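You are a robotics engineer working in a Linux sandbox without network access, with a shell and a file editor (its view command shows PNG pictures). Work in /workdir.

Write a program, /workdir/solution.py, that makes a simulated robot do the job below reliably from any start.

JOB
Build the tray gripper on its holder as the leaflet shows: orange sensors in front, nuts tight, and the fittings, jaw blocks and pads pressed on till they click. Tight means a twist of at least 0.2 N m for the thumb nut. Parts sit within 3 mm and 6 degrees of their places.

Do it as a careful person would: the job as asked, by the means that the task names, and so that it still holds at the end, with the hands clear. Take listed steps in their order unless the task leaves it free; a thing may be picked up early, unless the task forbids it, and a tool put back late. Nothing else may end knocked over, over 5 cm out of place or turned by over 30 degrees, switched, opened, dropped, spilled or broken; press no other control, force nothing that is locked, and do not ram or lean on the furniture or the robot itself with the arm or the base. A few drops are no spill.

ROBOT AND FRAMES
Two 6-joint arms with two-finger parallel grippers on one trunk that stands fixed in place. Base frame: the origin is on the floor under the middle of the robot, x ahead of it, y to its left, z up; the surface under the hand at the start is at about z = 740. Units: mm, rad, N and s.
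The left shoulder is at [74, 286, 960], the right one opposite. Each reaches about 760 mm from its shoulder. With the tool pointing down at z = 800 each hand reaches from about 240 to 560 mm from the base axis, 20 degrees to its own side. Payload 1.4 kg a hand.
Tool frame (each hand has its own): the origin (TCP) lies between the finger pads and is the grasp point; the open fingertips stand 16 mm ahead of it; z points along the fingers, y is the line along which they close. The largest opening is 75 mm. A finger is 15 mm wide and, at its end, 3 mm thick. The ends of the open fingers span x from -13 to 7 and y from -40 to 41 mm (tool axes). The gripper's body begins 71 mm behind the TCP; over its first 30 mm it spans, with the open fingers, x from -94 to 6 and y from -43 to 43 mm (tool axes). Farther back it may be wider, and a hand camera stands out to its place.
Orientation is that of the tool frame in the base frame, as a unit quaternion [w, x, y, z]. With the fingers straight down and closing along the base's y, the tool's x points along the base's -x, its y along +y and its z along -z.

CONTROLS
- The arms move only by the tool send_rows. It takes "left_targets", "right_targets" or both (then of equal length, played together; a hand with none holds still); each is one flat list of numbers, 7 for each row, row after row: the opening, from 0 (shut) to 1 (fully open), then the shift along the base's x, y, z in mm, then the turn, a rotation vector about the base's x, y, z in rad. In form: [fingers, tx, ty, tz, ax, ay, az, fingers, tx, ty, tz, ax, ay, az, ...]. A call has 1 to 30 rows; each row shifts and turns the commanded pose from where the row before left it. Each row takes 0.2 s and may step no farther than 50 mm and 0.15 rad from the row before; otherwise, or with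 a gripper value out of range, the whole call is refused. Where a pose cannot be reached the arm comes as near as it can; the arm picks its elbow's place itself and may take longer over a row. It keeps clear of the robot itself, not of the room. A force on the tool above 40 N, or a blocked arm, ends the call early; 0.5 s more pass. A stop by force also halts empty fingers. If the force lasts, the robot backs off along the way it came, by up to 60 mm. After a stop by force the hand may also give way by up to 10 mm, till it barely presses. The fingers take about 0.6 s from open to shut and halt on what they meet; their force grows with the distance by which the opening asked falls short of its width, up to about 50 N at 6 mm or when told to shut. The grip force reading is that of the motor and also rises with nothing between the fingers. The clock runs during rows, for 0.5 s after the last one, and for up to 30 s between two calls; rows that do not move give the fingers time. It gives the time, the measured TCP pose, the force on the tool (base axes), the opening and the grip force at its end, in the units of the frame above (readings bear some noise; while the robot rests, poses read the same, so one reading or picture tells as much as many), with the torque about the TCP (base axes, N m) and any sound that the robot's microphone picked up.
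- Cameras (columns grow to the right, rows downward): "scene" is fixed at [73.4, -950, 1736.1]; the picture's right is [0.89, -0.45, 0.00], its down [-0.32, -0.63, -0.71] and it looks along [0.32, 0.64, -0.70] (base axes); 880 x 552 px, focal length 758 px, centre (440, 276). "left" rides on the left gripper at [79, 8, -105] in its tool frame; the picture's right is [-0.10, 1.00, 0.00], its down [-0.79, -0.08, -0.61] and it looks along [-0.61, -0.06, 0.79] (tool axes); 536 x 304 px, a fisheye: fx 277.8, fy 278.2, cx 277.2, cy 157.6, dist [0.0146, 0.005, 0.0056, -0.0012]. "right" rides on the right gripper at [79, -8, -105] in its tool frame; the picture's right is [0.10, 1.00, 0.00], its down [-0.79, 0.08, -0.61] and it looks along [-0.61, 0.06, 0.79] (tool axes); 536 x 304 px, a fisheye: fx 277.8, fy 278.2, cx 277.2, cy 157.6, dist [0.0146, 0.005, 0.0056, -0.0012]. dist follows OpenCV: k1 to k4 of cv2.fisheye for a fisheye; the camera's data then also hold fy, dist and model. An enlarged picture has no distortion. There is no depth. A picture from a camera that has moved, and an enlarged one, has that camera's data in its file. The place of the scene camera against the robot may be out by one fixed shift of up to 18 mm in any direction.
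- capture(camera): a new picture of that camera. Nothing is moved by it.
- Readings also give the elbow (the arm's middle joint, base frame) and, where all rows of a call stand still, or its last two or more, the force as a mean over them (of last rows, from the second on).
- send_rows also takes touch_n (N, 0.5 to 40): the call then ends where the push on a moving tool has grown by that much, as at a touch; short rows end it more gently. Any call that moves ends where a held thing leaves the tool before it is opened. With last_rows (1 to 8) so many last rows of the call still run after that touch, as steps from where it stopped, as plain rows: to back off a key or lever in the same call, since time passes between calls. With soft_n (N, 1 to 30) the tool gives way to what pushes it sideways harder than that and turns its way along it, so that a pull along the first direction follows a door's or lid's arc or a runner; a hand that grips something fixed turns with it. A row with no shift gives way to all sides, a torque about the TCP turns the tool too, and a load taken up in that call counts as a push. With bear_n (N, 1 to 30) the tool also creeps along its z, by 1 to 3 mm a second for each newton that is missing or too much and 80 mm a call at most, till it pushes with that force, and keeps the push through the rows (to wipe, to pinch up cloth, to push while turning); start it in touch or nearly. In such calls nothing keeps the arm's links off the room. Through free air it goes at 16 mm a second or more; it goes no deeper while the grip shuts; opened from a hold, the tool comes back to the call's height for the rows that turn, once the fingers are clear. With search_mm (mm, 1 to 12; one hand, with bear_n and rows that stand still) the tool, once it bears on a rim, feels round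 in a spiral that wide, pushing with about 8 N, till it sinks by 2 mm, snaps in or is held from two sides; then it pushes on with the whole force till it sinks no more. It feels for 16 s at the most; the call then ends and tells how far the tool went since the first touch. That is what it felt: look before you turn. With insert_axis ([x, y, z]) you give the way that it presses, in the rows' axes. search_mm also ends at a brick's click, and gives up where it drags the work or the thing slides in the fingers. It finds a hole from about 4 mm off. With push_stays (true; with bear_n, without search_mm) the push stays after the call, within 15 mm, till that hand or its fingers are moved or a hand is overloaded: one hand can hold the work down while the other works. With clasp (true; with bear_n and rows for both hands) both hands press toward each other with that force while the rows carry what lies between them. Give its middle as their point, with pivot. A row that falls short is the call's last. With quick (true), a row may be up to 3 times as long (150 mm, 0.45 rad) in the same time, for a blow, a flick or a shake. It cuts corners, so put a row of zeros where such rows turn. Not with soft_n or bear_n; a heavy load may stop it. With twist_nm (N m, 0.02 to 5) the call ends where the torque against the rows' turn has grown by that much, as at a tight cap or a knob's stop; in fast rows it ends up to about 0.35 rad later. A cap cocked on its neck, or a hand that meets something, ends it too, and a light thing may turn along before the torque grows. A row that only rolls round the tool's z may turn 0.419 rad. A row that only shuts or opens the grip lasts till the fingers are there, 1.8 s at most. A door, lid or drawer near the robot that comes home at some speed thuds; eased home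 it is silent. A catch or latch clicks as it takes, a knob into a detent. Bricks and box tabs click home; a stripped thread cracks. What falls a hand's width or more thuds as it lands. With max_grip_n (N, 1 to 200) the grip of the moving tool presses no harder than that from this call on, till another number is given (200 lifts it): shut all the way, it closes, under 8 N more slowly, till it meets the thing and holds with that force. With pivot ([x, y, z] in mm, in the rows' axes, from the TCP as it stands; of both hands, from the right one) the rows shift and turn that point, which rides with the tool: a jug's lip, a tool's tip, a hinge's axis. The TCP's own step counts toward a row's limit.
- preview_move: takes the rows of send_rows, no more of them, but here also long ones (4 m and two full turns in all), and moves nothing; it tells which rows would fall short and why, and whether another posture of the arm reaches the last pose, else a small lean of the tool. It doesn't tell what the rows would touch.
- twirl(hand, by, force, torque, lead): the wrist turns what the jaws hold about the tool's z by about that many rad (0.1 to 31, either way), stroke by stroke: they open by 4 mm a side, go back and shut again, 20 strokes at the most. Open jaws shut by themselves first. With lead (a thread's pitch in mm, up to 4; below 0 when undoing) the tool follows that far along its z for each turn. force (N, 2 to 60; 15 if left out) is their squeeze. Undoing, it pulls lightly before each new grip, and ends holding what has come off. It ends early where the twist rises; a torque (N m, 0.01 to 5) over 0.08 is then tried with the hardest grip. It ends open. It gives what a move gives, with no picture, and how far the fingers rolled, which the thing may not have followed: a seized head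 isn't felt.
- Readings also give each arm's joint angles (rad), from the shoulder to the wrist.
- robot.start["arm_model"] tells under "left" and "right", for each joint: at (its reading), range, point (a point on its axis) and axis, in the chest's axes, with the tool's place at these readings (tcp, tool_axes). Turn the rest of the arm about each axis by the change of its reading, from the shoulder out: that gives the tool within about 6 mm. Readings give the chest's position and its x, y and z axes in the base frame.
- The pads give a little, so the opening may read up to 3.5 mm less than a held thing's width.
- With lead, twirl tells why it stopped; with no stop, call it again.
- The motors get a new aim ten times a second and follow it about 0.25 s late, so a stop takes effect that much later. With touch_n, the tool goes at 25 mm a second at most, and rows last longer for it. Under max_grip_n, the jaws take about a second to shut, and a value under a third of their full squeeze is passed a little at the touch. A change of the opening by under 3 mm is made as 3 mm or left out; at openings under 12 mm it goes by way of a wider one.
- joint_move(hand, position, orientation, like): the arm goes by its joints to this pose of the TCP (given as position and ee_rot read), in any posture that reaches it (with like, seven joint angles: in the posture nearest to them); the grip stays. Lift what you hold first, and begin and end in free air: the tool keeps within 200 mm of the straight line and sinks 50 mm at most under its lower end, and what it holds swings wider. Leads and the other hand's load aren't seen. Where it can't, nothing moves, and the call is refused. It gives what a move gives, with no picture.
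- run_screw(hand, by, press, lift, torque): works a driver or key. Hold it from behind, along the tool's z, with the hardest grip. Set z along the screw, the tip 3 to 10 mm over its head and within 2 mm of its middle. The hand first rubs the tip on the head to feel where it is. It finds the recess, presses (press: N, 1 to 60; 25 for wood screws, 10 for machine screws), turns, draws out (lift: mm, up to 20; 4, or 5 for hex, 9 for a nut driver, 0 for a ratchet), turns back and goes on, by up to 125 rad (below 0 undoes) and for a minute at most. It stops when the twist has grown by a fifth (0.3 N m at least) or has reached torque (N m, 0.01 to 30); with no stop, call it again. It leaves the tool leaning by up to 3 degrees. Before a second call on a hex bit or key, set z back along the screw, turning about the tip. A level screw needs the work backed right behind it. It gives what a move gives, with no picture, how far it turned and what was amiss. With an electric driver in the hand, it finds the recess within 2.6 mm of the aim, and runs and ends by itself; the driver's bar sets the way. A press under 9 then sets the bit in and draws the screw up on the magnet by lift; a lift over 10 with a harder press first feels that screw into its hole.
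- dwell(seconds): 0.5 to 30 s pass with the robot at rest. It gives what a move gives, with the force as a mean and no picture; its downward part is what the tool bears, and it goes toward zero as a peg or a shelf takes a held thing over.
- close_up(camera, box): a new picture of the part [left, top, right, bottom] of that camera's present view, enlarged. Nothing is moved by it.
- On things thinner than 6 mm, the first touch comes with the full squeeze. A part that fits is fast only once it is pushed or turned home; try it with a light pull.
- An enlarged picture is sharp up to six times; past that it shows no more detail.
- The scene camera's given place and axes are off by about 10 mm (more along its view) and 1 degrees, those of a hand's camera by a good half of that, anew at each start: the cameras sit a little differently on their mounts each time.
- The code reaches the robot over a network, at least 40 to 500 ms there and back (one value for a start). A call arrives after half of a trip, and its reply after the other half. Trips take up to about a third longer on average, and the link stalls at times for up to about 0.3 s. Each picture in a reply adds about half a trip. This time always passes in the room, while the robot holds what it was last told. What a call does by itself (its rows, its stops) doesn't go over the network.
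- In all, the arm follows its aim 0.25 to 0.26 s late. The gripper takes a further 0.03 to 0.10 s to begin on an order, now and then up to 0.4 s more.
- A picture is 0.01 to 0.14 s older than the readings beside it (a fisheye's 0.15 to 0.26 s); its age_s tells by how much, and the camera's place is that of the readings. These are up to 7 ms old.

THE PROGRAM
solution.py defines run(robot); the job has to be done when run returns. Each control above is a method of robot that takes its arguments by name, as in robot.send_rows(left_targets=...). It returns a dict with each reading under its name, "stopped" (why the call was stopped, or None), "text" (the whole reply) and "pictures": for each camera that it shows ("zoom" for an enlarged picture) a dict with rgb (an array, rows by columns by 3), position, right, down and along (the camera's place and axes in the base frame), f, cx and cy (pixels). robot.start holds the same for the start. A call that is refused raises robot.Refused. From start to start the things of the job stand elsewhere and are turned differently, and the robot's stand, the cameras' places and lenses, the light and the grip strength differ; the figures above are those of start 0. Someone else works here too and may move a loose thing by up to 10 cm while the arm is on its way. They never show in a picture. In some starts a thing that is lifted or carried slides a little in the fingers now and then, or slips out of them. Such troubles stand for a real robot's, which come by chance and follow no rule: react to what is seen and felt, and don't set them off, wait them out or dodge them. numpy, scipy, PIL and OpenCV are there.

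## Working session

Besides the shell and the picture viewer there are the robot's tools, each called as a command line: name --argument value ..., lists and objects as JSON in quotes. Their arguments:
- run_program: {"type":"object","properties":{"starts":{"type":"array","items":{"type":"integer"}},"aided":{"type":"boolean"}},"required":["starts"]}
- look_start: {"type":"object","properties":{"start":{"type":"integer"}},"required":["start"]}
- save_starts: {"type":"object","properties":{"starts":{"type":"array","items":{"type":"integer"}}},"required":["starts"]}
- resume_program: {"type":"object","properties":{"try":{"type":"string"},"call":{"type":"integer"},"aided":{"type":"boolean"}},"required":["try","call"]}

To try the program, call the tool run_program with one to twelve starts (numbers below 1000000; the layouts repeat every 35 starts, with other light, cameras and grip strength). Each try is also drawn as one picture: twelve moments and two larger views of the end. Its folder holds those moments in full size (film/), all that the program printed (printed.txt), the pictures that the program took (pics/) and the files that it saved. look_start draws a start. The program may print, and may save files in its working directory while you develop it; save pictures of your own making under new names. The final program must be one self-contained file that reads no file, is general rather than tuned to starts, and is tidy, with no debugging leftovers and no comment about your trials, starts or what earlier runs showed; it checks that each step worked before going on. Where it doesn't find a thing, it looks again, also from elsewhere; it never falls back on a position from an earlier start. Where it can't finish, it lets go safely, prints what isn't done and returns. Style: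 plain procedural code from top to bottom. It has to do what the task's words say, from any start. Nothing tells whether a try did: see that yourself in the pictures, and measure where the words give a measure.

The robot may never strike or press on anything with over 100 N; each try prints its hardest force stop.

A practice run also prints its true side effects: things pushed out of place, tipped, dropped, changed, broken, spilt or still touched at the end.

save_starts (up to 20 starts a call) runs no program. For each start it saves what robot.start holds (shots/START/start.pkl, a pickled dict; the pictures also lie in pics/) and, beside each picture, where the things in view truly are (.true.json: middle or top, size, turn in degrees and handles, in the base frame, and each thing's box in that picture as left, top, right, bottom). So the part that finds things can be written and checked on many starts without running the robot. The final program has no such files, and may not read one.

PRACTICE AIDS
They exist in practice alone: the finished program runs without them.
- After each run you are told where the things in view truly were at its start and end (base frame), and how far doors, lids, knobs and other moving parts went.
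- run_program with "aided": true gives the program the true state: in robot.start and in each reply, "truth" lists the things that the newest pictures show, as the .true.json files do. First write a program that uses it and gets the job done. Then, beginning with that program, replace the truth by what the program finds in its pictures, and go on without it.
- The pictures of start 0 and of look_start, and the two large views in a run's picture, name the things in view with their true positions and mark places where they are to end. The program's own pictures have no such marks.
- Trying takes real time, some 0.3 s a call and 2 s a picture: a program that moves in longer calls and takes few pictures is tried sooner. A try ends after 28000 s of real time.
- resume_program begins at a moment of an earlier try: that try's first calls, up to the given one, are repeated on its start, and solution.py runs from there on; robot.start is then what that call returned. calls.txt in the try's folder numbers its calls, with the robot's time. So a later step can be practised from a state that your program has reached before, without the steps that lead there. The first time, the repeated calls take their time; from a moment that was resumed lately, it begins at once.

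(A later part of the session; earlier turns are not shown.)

```bash
cd /workdir && wc -l src/*.py && cat src/10_frames.py src/20_shapes.py src/25_parts.py
```

```text
   94 src/10_frames.py
  203 src/20_shapes.py
   98 src/25_parts.py
   58 src/30_arm.py
  149 src/40_filter.py
  444 src/50_vision.py
  264 src/60_plan.py
  180 src/70_motion.py
  267 src/80_work.py
   63 src/90_run.py
 1820 total
"""Builds the tray gripper on its holder, in the order of the leaflet.

The hand cameras find every thing by fitting its shape to the edges and colours of a picture.
One Kalman filter holds the places of all things and the errors of both arms and cameras.
A planner picks the arm and the grip for each part, and sets the part down to take it anew
where no single grip serves. Units are mm, rad, N and s; frames are 4 x 4 matrices.
"""
import cv2
import numpy as np
from scipy.spatial import ConvexHull
from scipy.spatial.transform import Rotation

TABLE = 740.0
HANDS = ("left", "right")
X, Y, Z = np.eye(3)
DEG = np.pi / 180

world = {}  # all that is known at present; filled by begin()


# ---------------------------------------------------------------------------------- frames

def length(v):
    return np.sqrt(np.sum(np.square(v), axis=-1))


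def unit(v):
    return v / (length(v)[..., None] + 1e-12)


def turn(v):
    """The rotation matrices of rotation vectors."""
    v = np.asarray(v, float)
    return cv2.Rodrigues(v)[0] if v.ndim == 1 else Rotation.from_rotvec(v).as_matrix()


def turn_vector(R):
    return Rotation.from_matrix(R).as_rotvec()


def frame(R=np.eye(3), p=(0, 0, 0)):
    R, p = np.asarray(R, float), np.asarray(p, float)
    T = np.zeros(np.broadcast_shapes(R.shape[:-2], p.shape[:-1]) + (4, 4))
    T[..., :3, :3], T[..., :3, 3], T[..., 3, 3] = R, p, 1
    return T


def shift(p):
    return frame(p=p)


def about(axis, angle):
    return frame(turn(np.multiply.outer(angle, axis)))


def inverse(T):
    R = np.swapaxes(T[..., :3, :3], -1, -2)
    return frame(R, -(R @ T[..., :3, 3:])[..., 0])


def apply(T, points):
    points = np.asarray(points, float)
    origin = T[..., :3, 3] if points.ndim == 1 else T[..., None, :3, 3]
    return points @ np.swapaxes(T[..., :3, :3], -1, -2) + origin


def twist(x):
    """The frame of a small shift and turn, given as six numbers."""
    return frame(turn(x[..., 3:]), x[..., :3])


def untwist(T):
    return np.concatenate([T[..., :3, 3], turn_vector(T[..., :3, :3])], axis=-1)


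def adjoint(T):
    """Carries twists from the frame T to the frame that T is given in."""
    R, A = T[:3, :3], np.zeros((6, 6))
    A[:3, :3], A[3:, 3:], A[:3, 3:] = R, R, np.cross(T[:3, 3], R.T).T
    return A


def spread(point, along, around):
    """The covariance of a frame that may shift, and turn (in degrees) about one of its points."""
    A = adjoint(shift(point))
    sigma = np.r_[np.broadcast_to(along, 3), np.broadcast_to(around, 3) * DEG]
    return A @ np.diag(sigma ** 2) @ A.T


def square_frame(R, p):
    u, _, vt = np.linalg.svd(R)
    return frame(u @ vt, p)


# ---------------------------------------------------------------------------------- shapes
# A piece of a shape has convex solids (corner points), edges (point, direction and the normals
# of the two faces), rods (foot, top and radius; their outline depends on the view) and patches
# (point, normal and colour). Bare metal mirrors the table, so it has a colour only on top.

GREEN, GREY, DARK, LIGHT, BLUE, YELLOW, ORANGE, RED, METAL, PLAIN = range(10)


def solid(corners):
    return {"solids": [np.array(corners, float)]}


def edge(a, b, normal, other=None):
    a, b = np.array(a, float), np.array(b, float)
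    count = int(max(2, min(length(b - a) / 1.5, 10), length(b - a) / 7))
    faces = [*unit(b - a), *normal, *(normal if other is None else other)]
    return {"edges": [[*(a + (b - a) * (i + .5) / count), *faces] for i in range(count)]}


def ring(centre, radius, normal=Z, colour=None, rim=False):
    """A circle on a face: a hole, a disc, or with rim the end of a rod."""
    u = unit(np.cross(normal, Y if abs(normal[0]) > .9 else X))
    angles = (np.arange(20 if radius > 6 else 14) + .5) * 2 * np.pi / (20 if radius > 6 else 14)
    outs = np.outer(np.cos(angles), u) + np.outer(np.sin(angles), np.cross(normal, u))
    edges = [[*(centre + radius * o), *np.cross(normal, o), *normal, *(o if rim else normal)] for o in outs]
    patches = [[*(centre + .45 * radius * o), *normal, colour] for o in outs[::4] if colour is not None]
    return {"edges": edges, "patches": patches, "discs": [[*centre, radius]] if not rim else []}


def box(low, high, colour=PLAIN, edges=True):
    ends, piece = np.array([low, high], float), {"edges": [], "patches": []}
    size = ends[1] - ends[0]
    gap = max(3, np.sqrt(size @ np.roll(size, 1) / 70))
    for a in range(3):
        b, c = (a + 1) % 3, (a + 2) % 3
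        grid = [ends[0, k] + size[k] * (np.arange(n) + .5) / n for k in (b, c) for n in [max(1, round(size[k] / gap))]]
        for i in (0, 1):
            normal = np.eye(3)[a] * (2 * i - 1)
            piece["patches"] += [[*np.roll([ends[i, a], u, v], a), *normal, colour] for u in grid[0] for v in grid[1]]
            for j in (0, 1) if edges else ():
                p, q = (np.roll([ends[i, a], ends[j, b], ends[k, c]], a) for k in (0, 1))
                piece["edges"] += edge(p, q, normal, np.eye(3)[b] * (2 * j - 1))["edges"]
    return {**piece, **solid([[x, y, z] for x in ends[:, 0] for y in ends[:, 1] for z in ends[:, 2]])}


def rod(foot, radius, height, colour, rims=(0, 1), sides=16):
    """An upright cylinder; with six sides a hexagon, which shows no outline."""
    foot = np.array(foot, float)
    outs = about(Z, np.arange(sides) * 2 * np.pi / sides)[:, :3, 0]
    levels = max(1, round(height / 4))
    piece = solid([foot + radius * o + h * Z for o in outs for h in (0, height)])
    piece["patches"] = [[*(foot + radius * o + (i + .5) / levels * height * Z), *o, colour]
                        for o in outs[::2 if sides > 12 else 1] for i in range(levels)]
    piece["edges"] = [e for i in rims for e in ring(foot + i * height * Z, radius, (2 * i - 1) * Z, rim=True)["edges"]]
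    piece["rods"] = [[*foot, *(foot + height * Z), radius]] if sides > 6 and height > 2 else []
    return piece


def face(centre, inner, outer, normal, colour):
    """Colour patches on a flat ring."""
    outs = about(Z, np.arange(8) * np.pi / 4)[:, :3, 0]
    return {"patches": [[*(centre + (inner + (outer - inner) * k) * o), *normal, colour] for o in outs for k in (.3, .7)]}


def moved(piece, T):
    R, out = T[:3, :3], {"solids": [apply(T, corners) for corners in piece.get("solids", [])]}
    for key, places, directions in (("edges", [0], [3, 6, 9]), ("patches", [0], [3]), ("rods", [0, 3], []), ("discs", [0], [])):
        rows = np.array(piece.get(key, []), float)
        for i in places + directions if len(rows) else []:
            rows[:, i:i + 3] = rows[:, i:i + 3] @ R.T + (T[:3, 3] if i in places else 0)
        out[key] = list(rows)
    return out


def planes_of(corners):
    planes = ConvexHull(corners).equations
    return planes[np.unique(planes.round(3) + 0., axis=0, return_index=True)[1]]


def shape(*pieces):
    """Joins pieces to one shape, ready for use."""
    out = {"solids": [s for piece in pieces for s in piece.get("solids", [])]}
    for key, width in (("edges", 12), ("patches", 7), ("rods", 7), ("discs", 4)):
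        out[key] = np.array([row for piece in pieces for row in piece.get(key, [])], float).reshape(-1, width)
    out["planes"] = [planes_of(corners) for corners in out["solids"]]
    points, keep = out["patches"][:, :3], np.ones(len(out["patches"]), bool)
    for disc in out["discs"]:
        distance = length(points - disc[:3])
        keep &= (distance > disc[3] + .5) | np.isclose(distance, .45 * disc[3])
    for planes in out["planes"]:
        keep &= depth_outside(planes, points + .5 * out["patches"][:, 3:6]) > 0
    out["patches"] = out["patches"][keep]
    out["corners"], out["boxes"] = np.vstack(out["solids"]), [(c.min(0), c.max(0)) for c in out["solids"]]
    out["low"], out["high"] = out["corners"].min(0), out["corners"].max(0)
    out["middle"], out["radius"] = (out["low"] + out["high"]) / 2, length(out["high"] - out["low"]) / 2
    return out


def depth_outside(planes, points):
    return (points @ planes[:, :3].T + planes[:, 3]).max(-1)


def both(make):
    return [piece for side in (-1, 1) for piece in make(side)]


def tabs(axis, reach):
    """The two low tabs by which a fixture is screwed to the table."""
    ends = np.array([[reach, -13, 0], [reach + 23, 13, 6]])[:, [axis, 1 - axis, 2]]
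    return [moved(box(*ends, edges=False), about(Z, angle)) for angle in (0, np.pi)]


def plate_shape():
    outline = [(-30, 0), (30, 0), (32, 2), (32, 108), (30, 110), (-30, 110), (-32, 108), (-32, 2)]
    pieces = [solid([(x, y, z) for x, z in outline for y in (-2, 2)]),
              {"patches": box((-30, -2, 0), (30, 2, 110), METAL)["patches"]}]
    for side in (-1, 1):
        y, normal = 2 * side, side * Y
        for (a, b), (c, d), other in zip(outline[::2], outline[1::2], (-Z, X, Z, -X)):
            pieces.append(edge((a, y, b), (c, y, d), normal, other))
        for s in (-1, 1):
            pieces += [edge((s * x, y, 38), (s * x, y, 79), normal) for x in (4.95, 23.2)]
            pieces += [edge((s * 10.5, y, z), (s * 17.5, y, z), normal) for z in (32.1, 84.3)]
    return shape(*pieces)


def nut_shape():
    corners = about(Z, (np.arange(12) + .5) * np.pi / 6)[:, :3, 0] * 13
    pieces = [solid([c + z * Z for c in corners for z in (4.9, 15)]), rod((0, 0, 0), 8, 4.9, YELLOW, (0,)),
              ring(15 * Z, 3.3), ring(0 * Z, 3.3, -Z), face(15 * Z, 4, 12.5, Z, YELLOW), face(4.9 * Z, 8, 12.5, -Z, YELLOW),
              {"rods": [[0, 0, 4.9, 0, 0, 15, 12.85]]}]
    for a, b in zip(corners, np.roll(corners, 1, axis=0)):
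        out = unit(a + b)
        pieces += [edge(a + z * Z, b + z * Z, normal, out) for z, normal in ((4.9, -Z), (15, Z))]
        pieces.append({"patches": [[*((a + b) / 2 + 10 * Z), *out, YELLOW]]})
    return shape(*pieces)


SHAPES = {
    "holder": shape(
        box((-54.6, -79.7, .6), (54.6, 79.7, 7.4), GREY), box((-27, -55, 7.4), (27, 55, 40), METAL),
        {"patches": [[-27, y, z, -1, 0, 0, YELLOW] for y in range(-36, 37, 6) for z in (18, 30)]},
        *both(lambda s: [rod((0, 42 * s, 40), 2.9, 54.3, PLAIN, (0,)), ring(np.r_[0, 42 * s, 95.5], 2),
                         ring(np.r_[15, 13 * s, 40], 4.3, Z, DARK)])),
    "rack": shape(box((-44, -96, 0), (44, 96, 18), LIGHT), *tabs(1, 96),
                  *both(lambda s: [ring(np.r_[24 * s, y, 18], 4.4) for y in (-72, -24, 24, 72)])),
    "stand": shape(box((-43, -41, 0), (43, 41, 24), LIGHT), *tabs(0, 43)),
    "block": shape(box((-11, -30, 0), (11, 30, 34), LIGHT), *tabs(0, 11)),
    "leaflet": shape(
        solid([(x, y, z) for y in (-210, 210) for x, z in ((0, 0), (0, 5), (149, 262), (260, 0))]),
        edge((0, -210, 5), (0, 210, 5), (-.87, 0, .5)),
        *both(lambda s: [edge((0, 210 * s, 5), (58, 210 * s, 105), (-.87, 0, .5))]),
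        {"patches": [[.577 * z - 4, y, z, -.87, 0, .5, LIGHT] for y in range(-195, 196, 26) for z in (11, 40)]
         + [[-10, y, 0, *Z, GREEN] for y in range(-195, 196, 18)]
         + [[x, y, 0, *Z, GREEN] for y in (-224, 224) for x in range(0, 30, 6)]}),
    "dowel": shape(rod((0, 0, 1.35), 4, 27.9, METAL), rod((0, 0, 0), 2.7, 30.6, PLAIN, (), 6),
                   ring(30.6 * Z, 2.7, Z, METAL), ring(0 * Z, 2.7, -Z, METAL)),
    "adapter": shape(box((-26, -55, 0), (26, 55, 10), DARK),
                     *both(lambda s: [ring(np.r_[x, y * s, z], r, normal) for x, y, r in ((0, 42, 3.44), (15, 13, 4.3))
                                      for z, normal in ((10, Z), (0, -Z))])),
    "head": shape(box((-26, -90, 0), (26, 90, 32), METAL),
                  *both(lambda s: [ring(np.r_[0, 42 * s, 32], 3.35, Z, DARK), ring(np.r_[-6, 14 * s, 32], 4.12),
                                   ring(np.r_[0, 42 * s, 0], 3.35, -Z, DARK), ring(np.r_[15, 13 * s, 0], 4.3, -Z)]),
                  *both(lambda s: both(lambda t: [rod((15 * t, 75 * s, 32), 2.9, 8, PLAIN, (0,), 8),
                                                  ring(np.r_[15 * t, 75 * s, 41], 1.85)]))),
    "nut": nut_shape(),
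    "fitting": shape(rod((0, 0, .7), 4, 11.3, METAL, (0,)), rod((0, 0, 0), 3.3, .7, PLAIN, (), 6), rod((0, 0, 12), 8.5, 9, PLAIN, (), 6),
                     rod((0, 0, 21), 6.9, 10.2, METAL, ()), rod((0, 0, 31.2), 7.45, 2.6, BLUE),
                     ring(34.3 * Z, 3.9, Z, DARK), face(34.3 * Z, 4.2, 7, Z, BLUE)),
    "jaw": shape(box((-58, -12, 0), (58, 12, 32), BLUE),
                 *both(lambda s: [ring(np.r_[47 * s, 0, 32], 4.35), ring(np.r_[0, 12 * s, 22], 2.75, s * Y),
                                  ring(np.r_[15 * s, 0, 0], 3.2, -Z),
                                  edge((-32.6, 2.53 * s, 32), (32.6, 2.53 * s, 32), Z),
                                  edge((32.6 * s, -2.5, 32), (32.6 * s, 2.5, 32), Z)])),
    "buffer": shape(rod((0, 0, 0), 4, 14, METAL, (0,)), rod((0, 0, 14), 8, 1.4, PLAIN, ()),
                    rod((0, 0, 15.4), 8, 14.7, DARK), rod((0, 0, 30.1), 5.8, 2.9, DARK, (1,), 6),
                    face(33 * Z, 0, 5.8, Z, DARK)),
    "sensor": shape(rod((0, 0, 0), 4, 13, METAL, (0,)), rod((0, 0, 13), 8.1, 4, PLAIN, (), 6),
                    rod((0, 0, 17), 6.2, 29.2, ORANGE), ring(47.4 * Z, 3.8, Z, DARK)),
    "plate": plate_shape(),
    "pin": shape(rod((0, 0, 1), 2.5, 24, METAL, (0,)), rod((0, 0, 0), 1.6, 1, PLAIN, (), 6),
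                 rod((0, 0, 25), 7, 14.4, RED, (0,)), rod((0, 0, 39.4), 5.5, 1.6, RED, (1,), 6),
                 face(41 * Z, 0, 5.5, Z, RED), face(25 * Z, 3, 7, -Z, RED)),
    "pad": shape(box((-37, -8, 0), (37, 8, 18.8), LIGHT), *both(lambda s: [edge((-32, 2.3 * s, 0), (32, 2.3 * s, 0), -Z)])),
}
SHELF = shape(box((-120, -430, 700), (178, 430, 865)))

# A finger, level by level: z, the x of its back edge and its thickness. Its front is at x = 6.
FINGER = np.array([(16, -6, 2.4), (13, -10, 2.8), (-15, -32, 8.6), (-36, -57, 17), (-48, -97, 21.5), (-64, -97, 23.5)])


def hand_shape(gap):
    """The gripper in the tool frame, with the finger edges that its own camera sees."""
    pieces = [box((-98, -46, -88), (7, 46, -63), edges=False), rod((-44, 0, -200), 32, 112, PLAIN, ())]
    for side in (-1, 1):
        corners = np.array([[[x, side * (gap / 2 + y), z] for x in (back, 6) for y in (0, thick)] for z, back, thick in FINGER])
        pieces += [solid(corners[i:j].reshape(-1, 3)) for i, j in ((0, 3), (2, 4), (3, 6))]
        lines = [((6, 2.74, 13), (6, 6.3, -8)), ((6, 8.6, -16), (6, 20.5, -45))]
        lines += [((-3, 0, 16), (3, 0, 16)), ((-10, 0, 13), (-31, 0, -15))] if gap > 40 else []
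        pieces += [edge(*((x, side * (gap / 2 + y), z) for x, y, z in line), (.7, 0, -.7)) for line in lines]
    return shape(*pieces)


# ---------------------------------------------------------------------------------- parts
# Every part goes in along its own -z. Per kind: how it can rest on the table, the colour that
# gives it away, its mass in kg, how many equal sides it has about z, how far it slides home,
# and where it is pinched: (point, closing axis, width, half sizes of the pinched face, cost).

def tipped(*degrees):
    return [about(Y, angle * DEG) for angle in degrees]


def rolled(*degrees):
    return [about(X, angle * DEG) for angle in degrees]


def level_pin(centre, side):
    """The frame of a lock pin whose knob starts at centre and points to that side."""
    return shift(centre) @ about(X, -side * np.pi / 2) @ shift(-25 * Z)


ROUND = 24
KINDS = {
    "holder": dict(rests=tipped(0), colour=YELLOW),
    "rack": dict(rests=tipped(0), colour=ORANGE),
    "block": dict(rests=tipped(0), colour=RED),
    "leaflet": dict(rests=tipped(0), colour=LIGHT),
    "stand": dict(rests=tipped(0), colour=LIGHT),
    "head": dict(rests=tipped(0, 90, -90, 180) + rolled(90), colour=LIGHT, mass=.7, sides=1, travel=45.5,
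                 pinches=[((0, y, 20), X, 52, (0, 40, 11), abs(y) / 12) for y in (0, -45, 45)]
                 + [((0, y, 16), Z, 32, (24, 14, 0), 3) for y in (-52, 52)]),
    "adapter": dict(rests=tipped(0), colour=DARK, mass=.15, sides=1, travel=55.5,
                    pinches=[((0, y, 6), X, 52, (0, 25, 4), abs(y) / 20) for y in (0, -30, 30)]),
    "jaw": dict(rests=rolled(0, 90) + tipped(90), colour=BLUE, mass=.15, sides=2, travel=9, resists=4,
                pinches=[((x, 0, z), Y, 24, (14, 0, 12), abs(x) / 15) for x, z in ((0, 20), (-44, 16), (44, 16))]
                + [((x, 0, 16), Z, 32, (12, 11, 0), 1 + abs(x) / 15) for x in (0, -46, 46)]),
    "nut": dict(rests=tipped(0, 180, 90), colour=YELLOW, mass=.03, sides=12, travel=13.5, resists=6, thread=6,
                pinches=[((0, 0, 10), Y, 25.1, (3, 0, 5), 0)]),
    "pad": dict(rests=rolled(0, 90) + tipped(90), colour=LIGHT, mass=.02, sides=2, travel=10, resists=4,
                pinches=[((x, 0, 11), Y, 16, (12, 0, 7), abs(x) / 10) for x in (0, -24, 24)]
                + [((x, 0, 9.4), Z, 18.8, (12, 7, 0), 2) for x in (0, -24, 24)]),
    "buffer": dict(rests=tipped(0, 90, 75, 180), colour=DARK, mass=.01, sides=ROUND, travel=14,
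                   pinches=[((0, 0, 22.5), Y, 16, (0, 0, 7), 0)]),
    "sensor": dict(rests=tipped(92, 76, 0, 180), colour=ORANGE, mass=.02, sides=ROUND, travel=13,
                   pinches=[((0, 0, z), Y, 12.4, (0, 0, 9), (z - 29) / 30) for z in (29, 37)]),
    "fitting": dict(rests=tipped(90, 75, 0, 180), colour=BLUE, mass=.02, sides=ROUND, travel=12, resists=5,
                    pinches=[((0, 0, 28), Y, 14.9, (0, 0, 5.5), 0)]),
    "pin": dict(rests=tipped(90, 80, 180), colour=RED, mass=.01, sides=ROUND, travel=25,
                pinches=[((0, 0, 33), Y, 14, (0, 0, 6.5), 0)]),
    "plate": dict(rests=rolled(90), colour=LIGHT, mass=.07, sides=2, travel=20,
                  pinches=[((x, 0, 97), Y, 4, (14, 0, 11), abs(x) / 20) for x in (0, -18, 18)]
                  + [((0, 0, z), X, 64, (0, 2, 20), 2) for z in (60, 88)]),
    "dowel": dict(rests=tipped(0, 90), colour=GREY, mass=.01, sides=ROUND, travel=12,
                  pinches=[((0, 0, 24), Y, 8, (0, 0, 5.5), 0)]),
}

# How a part may be set down on its way, and what the risk of that costs.
for _kind, _ways in {"head": ((0, 0), (1, 3), (2, 3), (4, 6)), "adapter": ((0, 0),), "jaw": ((0, 0), (1, 0), (2, 3)),
                     "nut": ((0, 0), (2, 6)), "pad": ((0, 0), (1, 0), (2, 5)), "buffer": ((0, 1), (1, 4)),
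                     "sensor": ((0, 3),), "fitting": ((0, 3),), "pin": ((1, 3),), "plate": ((0, 6),),
                     "dowel": ((0, 1), (1, 6))}.items():
    KINDS[_kind]["layovers"] = [(KINDS[_kind]["rests"][i], price) for i, price in _ways]

# What the fixtures hold at first, in their own frames.
KIT = {
    "rack": [(kind, shift((x, y, z))) for kind, y, z in (("sensor", -24, 5), ("fitting", 24, 6)) for x in (-24, 24)],
    "stand": [("plate", shift((0, y, 4))) for y in (-22, 22)],
    "block": [("pin", level_pin((0, 30.8 * side, 23.7), side)) for side in (-1, 1)],
}
FIXTURES = ("holder", "rack", "block", "leaflet", "stand")
FILLED = {kind: shape(SHAPES[kind], *(moved(SHAPES[part], T) for part, T in KIT[kind])) for kind in KIT}

# The leaflet's steps: each part with its seat in the holder's frame (x to the back, y to the left),
# and the kind of thing that it sits on.
STEPS = (
    [("dowel", shift((15, y, 28)), "holder") for y in (-13, 13)]
    + [("adapter", shift((0, 0, 40)), "holder"), ("head", shift((0, 0, 50)), "holder")]
    + [("nut", shift((0, y, 82)), "holder") for y in (-42, 42)]
    + [("fitting", shift((-6, y, 70)), "head") for y in (-14, 14)]
    + [("jaw", shift((0, y, 82)), "head") for y in (-75, 75)]
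    + [("buffer", shift((47, y, 100)), "jaw") for y in (-75, 75)]
    + [("sensor", shift((-47, y, 101)), "jaw") for y in (-75, 75)]
    + [("plate", shift((0, y, 94)), "jaw") for y in (-75, 75)]
    + [("pin", level_pin((0, 87 * side, 104), side), "jaw") for side in (-1, 1)]
    + [("pad", shift((0, y, 194)), "plate") for y in (-75, 75)])

CLICKING = ("fitting", "jaw", "pad")
PITCH = 1.  # of the studs' thread

# Half turns after which a part looks much the same.
FLIPS = {"head": (Z,), "adapter": (X, Y, Z), "jaw": (X,), "pad": (X,), "plate": (X,)}


def resting(kind, R, x=0., y=0.):
    """The frame of a thing that lies on the table, turned by R, with its middle over x, y."""
    body = SHAPES[kind]
    middle = R[:3, :3] @ (body["middle"] * (kind not in FIXTURES))
    lowest = 0 if kind in FIXTURES else (body["corners"] @ R[2, :3]).min()
    return frame(R[:3, :3], (x - middle[0], y - middle[1], TABLE - lowest))
```

```bash
cd /workdir && cat src/30_arm.py src/40_filter.py
```

```text
# ---------------------------------------------------------------------------------- the arms
# Joint values: swing, upper arm from the vertical, elbow bend, wrist pitch, side tilt, roll.

BASE = {"left": np.array([60., 300., 960.]), "right": np.array([60., -300., 960.])}
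UPPER_ARM, FOREARM, WRIST_LINK, FOREARM_KINK = 264., 252.3, 74., .2402
WRIST = np.array([-43.7, 0., -166.3])  # in the tool frame
LOWEST = np.array([-1.9, -.9, .2, -1.47, -1.45, -1.99])
HIGHEST = np.array([1.9, 1.9, 2.65, 1.47, 1.45, 1.99])

# An idle arm waits here, out of the way, with its camera on the holder.
PARKED = {"left": np.array([.82, -.15, 1.72, 1.28, -.87, 1.2]), "right": np.array([-.82, -.15, 1.72, 1.28, .87, -1.2])}


def joints_for(hand, T, bias=0.):
    """The joint values of tool frames, and how far their readings keep from the limits (below 0: out of reach)."""
    w, z = apply(T, WRIST) - BASE[hand], T[..., :3, 2]
    swing = np.arctan2(w[..., 1], w[..., 0])
    out = np.stack([np.cos(swing), np.sin(swing), 0 * swing], axis=-1)
    side = np.cross(Z, out)
    lean = (z * side).sum(-1)
    pitch = np.arctan2((z * out).sum(-1), z[..., 2]) % (2 * np.pi)
    r = (w * out).sum(-1) - 20 - WRIST_LINK * np.sin(pitch)
    h = w[..., 2] - WRIST_LINK * np.cos(pitch)
    cosine = (r * r + h * h - UPPER_ARM ** 2 - FOREARM ** 2) / (2 * UPPER_ARM * FOREARM)
    bend = np.arccos(np.clip(cosine, -1, 1))
    upper = np.arctan2(r, h) - np.arctan2(FOREARM * np.sin(bend), UPPER_ARM + FOREARM * np.cos(bend))
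    level = side - z * lean[..., None]
    roll = np.arctan2((level * T[..., :3, 0]).sum(-1), (level * T[..., :3, 1]).sum(-1))
    q = np.stack([swing, upper, bend, pitch - upper - bend - FOREARM_KINK, np.arcsin(np.clip(lean, -1, 1)), roll], axis=-1)
    return q, np.minimum(q - bias - LOWEST, HIGHEST - q + bias).min(-1)


def skeleton(hand, q):
    """The tool frames of joint values, with a point on each joint's axis and the axes."""
    swing, upper, bend, wrist, lean, roll = (q[..., i, None] for i in range(6))
    out = np.cos(swing) * X + np.sin(swing) * Y
    side = np.cross(Z, out)
    link = [np.sin(a) * out + np.cos(a) * Z for a in (upper, upper + bend, upper + bend + FOREARM_KINK + wrist)]
    shoulder = BASE[hand] + 20 * out
    elbow = shoulder + UPPER_ARM * link[0]
    cuff = elbow + FOREARM * link[1]
    centre = cuff + WRIST_LINK * link[2]
    z = np.cos(lean) * link[2] + np.sin(lean) * side
    level = np.cos(lean) * side - np.sin(lean) * link[2]
    y = np.cos(roll) * level + np.sin(roll) * np.cross(z, level)
    R = np.stack([np.cross(y, z), y, z], axis=-1)
    points = np.stack([BASE[hand] + 0 * out, shoulder, elbow, cuff, centre, centre], axis=-2)
    axes = np.stack([Z + 0 * out, side, side, side, np.cross(link[2], side), z], axis=-2)
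    return frame(R, centre - R @ WRIST), points, axes


def gravity_torques(T, points, axes, load):
    """The torque of the links' weight and of the load (kg) on each joint, in N m."""
    masses = (((points[1] + points[2]) / 2, 1.4, 2), ((points[2] + points[3]) / 2, 1., 3), (points[3], .45, 4),
              (points[4], .4, 5), (apply(T, (-40, 0, -100)), .9, 6), (T[:3, 3], load, 6))
    return sum((np.cross(p - points, -Z) * axes).sum(1) * mass * 9.81e-3 * (np.arange(6) < joints) for p, mass, joints in masses)


# ---------------------------------------------------------------------------------- the estimate
# world["x"] and world["P"] are the mean and covariance of all errors. An arm has, per joint, an
# offset, a give under weight, a play by direction and a wobble that changes as it moves. A thing
# (a camera too) has a small twist on its frame, which is given in the frame of what it is on.

WOBBLE = np.array([.05, .05, .06, .15, .15, .15]) * DEG
ARM_MEAN = np.r_[np.zeros(6), 0, .03, .02, .6, .3, .3, -.08, -.02, -.02, -.03, -.05, -.03, np.zeros(6)] * DEG
ARM_SIGMA = np.r_[np.r_[.8, .6, .6, 2, 2, 2, 0, .05, .06, .4, .5, .5, .05, .04, .04, .1, .1, .1] * DEG, WOBBLE]


def new_errors(mean, covariance):
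    """Adds entries to the estimate and gives their slice."""
    n = len(world["x"])
    world["x"] = np.r_[world["x"], mean]
    world["P"] = np.pad(world["P"], (0, len(mean)))
    world["P"][n:, n:] = covariance
    return slice(n, len(world["x"]))


def new_thing(kind):
    return {"kind": kind, "at": new_errors(np.zeros(6), np.eye(6)), "on": None, "base": np.eye(4), "known": False, "done": False}


def locate_hand(arm, read):
    """The true tool frame for a reading, and how it changes with the estimate."""
    _, points, axes = skeleton(arm["name"], joints_for(arm["name"], read)[0])
    load = KINDS[arm["holds"]["kind"]]["mass"] if arm["holds"] else 0
    factors = np.array([np.ones(6), gravity_torques(read, points, axes, load), arm["lag"], np.ones(6)])
    errors = (world["x"][arm["at"]].reshape(4, 6) * factors).sum(0)
    T, J = np.eye(4), np.zeros((6, len(world["x"])))
    J[:, arm["at"]] = np.tile(np.c_[np.cross(points, axes), axes].T, 4) * factors.ravel()
    for point, axis, error in zip(points, axes, errors):
        R = turn(axis * error)
        T = T @ frame(R, point - R @ point)
    return T @ read, J


def locate(thing):
    """The frame of an arm's tool or of a thing in the base frame, and how it changes with the estimate."""
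    if thing is None:
        return np.eye(4), np.zeros((6, len(world["x"])))
    if thing["kind"] == "hand":
        return locate_hand(thing, thing["read"])
    T, J = locate(thing["on"])
    T = T @ thing["base"] @ twist(world["x"][thing["at"]])
    J[:, thing["at"]] += adjoint(T)
    return T, J


def pose(thing):
    return locate(thing)[0]


def middle(thing):
    return apply(pose(thing), SHAPES[thing["kind"]]["middle"])


def relation(thing, other):
    """The frame of a thing in that of another, and how it changes (as a twist of the thing)."""
    (T, J), (U, K) = locate(thing), locate(other)
    return inverse(U) @ T, adjoint(inverse(T)) @ (J - K)


def reading_for(arm, T):
    """What the arm reads when its tool truly is at T."""
    read = T
    for _ in range(4):
        read = read @ inverse(locate_hand(arm, read)[0]) @ T
    return read


def put(thing, on, base, covariance):
    """Gives a thing a new place and forgets the old one."""
    at = thing["at"]
    thing.update(on=on, base=base, known=True)
    world["x"][at], world["P"][at], world["P"][:, at] = 0, 0, 0
    world["P"][at, at] = covariance


def attach(thing, on, spin=np.eye(4)):
    """Lets a thing ride on something else, from where it is; spin moves its frame within its own symmetry."""
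    base, H = relation(thing, on)
    A = np.eye(len(world["x"]))
    A[thing["at"]] = adjoint(inverse(spin)) @ H
    world["P"] = A @ world["P"] @ A.T
    world["x"][thing["at"]] = 0
    thing.update(on=on, base=base @ spin)


def loosen(thing, covariance):
    world["P"][thing["at"], thing["at"]] += covariance


def play(thing, along, around, point=None):
    """A covariance for a thing that shifts and turns about its middle, with the axes of the base frame."""
    A = adjoint(frame(pose(thing)[:3, :3].T, SHAPES[thing["kind"]]["middle"] if point is None else point))
    return without_spin(thing["kind"], A @ spread(np.zeros(3), along, around) @ A.T)


def without_spin(kind, covariance):
    keep = np.r_[np.ones(5), 1e-2 if KINDS[kind].get("sides") == ROUND else 1]
    return covariance * np.outer(keep, keep)


def wobble_of(arm):
    return slice(arm["at"].stop - 6, arm["at"].stop)


def shake(arm, amount, extra=0.):
    """After a move of that many rad, part of the wobble is new."""
    at, kept = wobble_of(arm), np.exp(-amount / .6)
    world["x"][at] *= kept
    world["P"][at] *= kept
    world["P"][:, at] *= kept
    world["P"][at, at] += np.diag(WOBBLE ** 2) * (1 - kept ** 2 + extra)


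def correct(measure, weight, pull=0.):
    """Takes in a measurement: measure() gives values h and their change; they cost h.weight.h / 2 - pull.h."""
    x, P = world["x"].copy(), world["P"]
    for _ in range(3):
        h, H = measure()
        gain = P @ H.T @ np.linalg.inv(np.eye(len(h)) + weight @ H @ P @ H.T)
        world["x"] = x + gain @ (pull - weight @ (h - H @ (world["x"] - x)))
    P = P - gain @ weight @ (H @ P)
    world["P"] = (P + P.T) / 2


def correct_relation(thing, other, T, weight, pull=0.):
    """Takes in that a thing is at T in the frame of another, in the directions that have weight."""
    def measure():
        U, H = relation(thing, other)
        return untwist(inverse(T) @ U), H
    correct(measure, weight, pull)


def other_arm(arm):
    return world[HANDS[arm["name"] == "left"]]


def things(*kinds):
    return [t for t in world["things"] if t["known"] and (not kinds or t["kind"] in kinds)]


def bodies(but=()):
    """The shapes and frames of all that stands about."""
    return [(SHAPES[t["kind"]], pose(t)) for t in things() if not any(t is b for b in but)] + [(SHELF, np.eye(4))]
```

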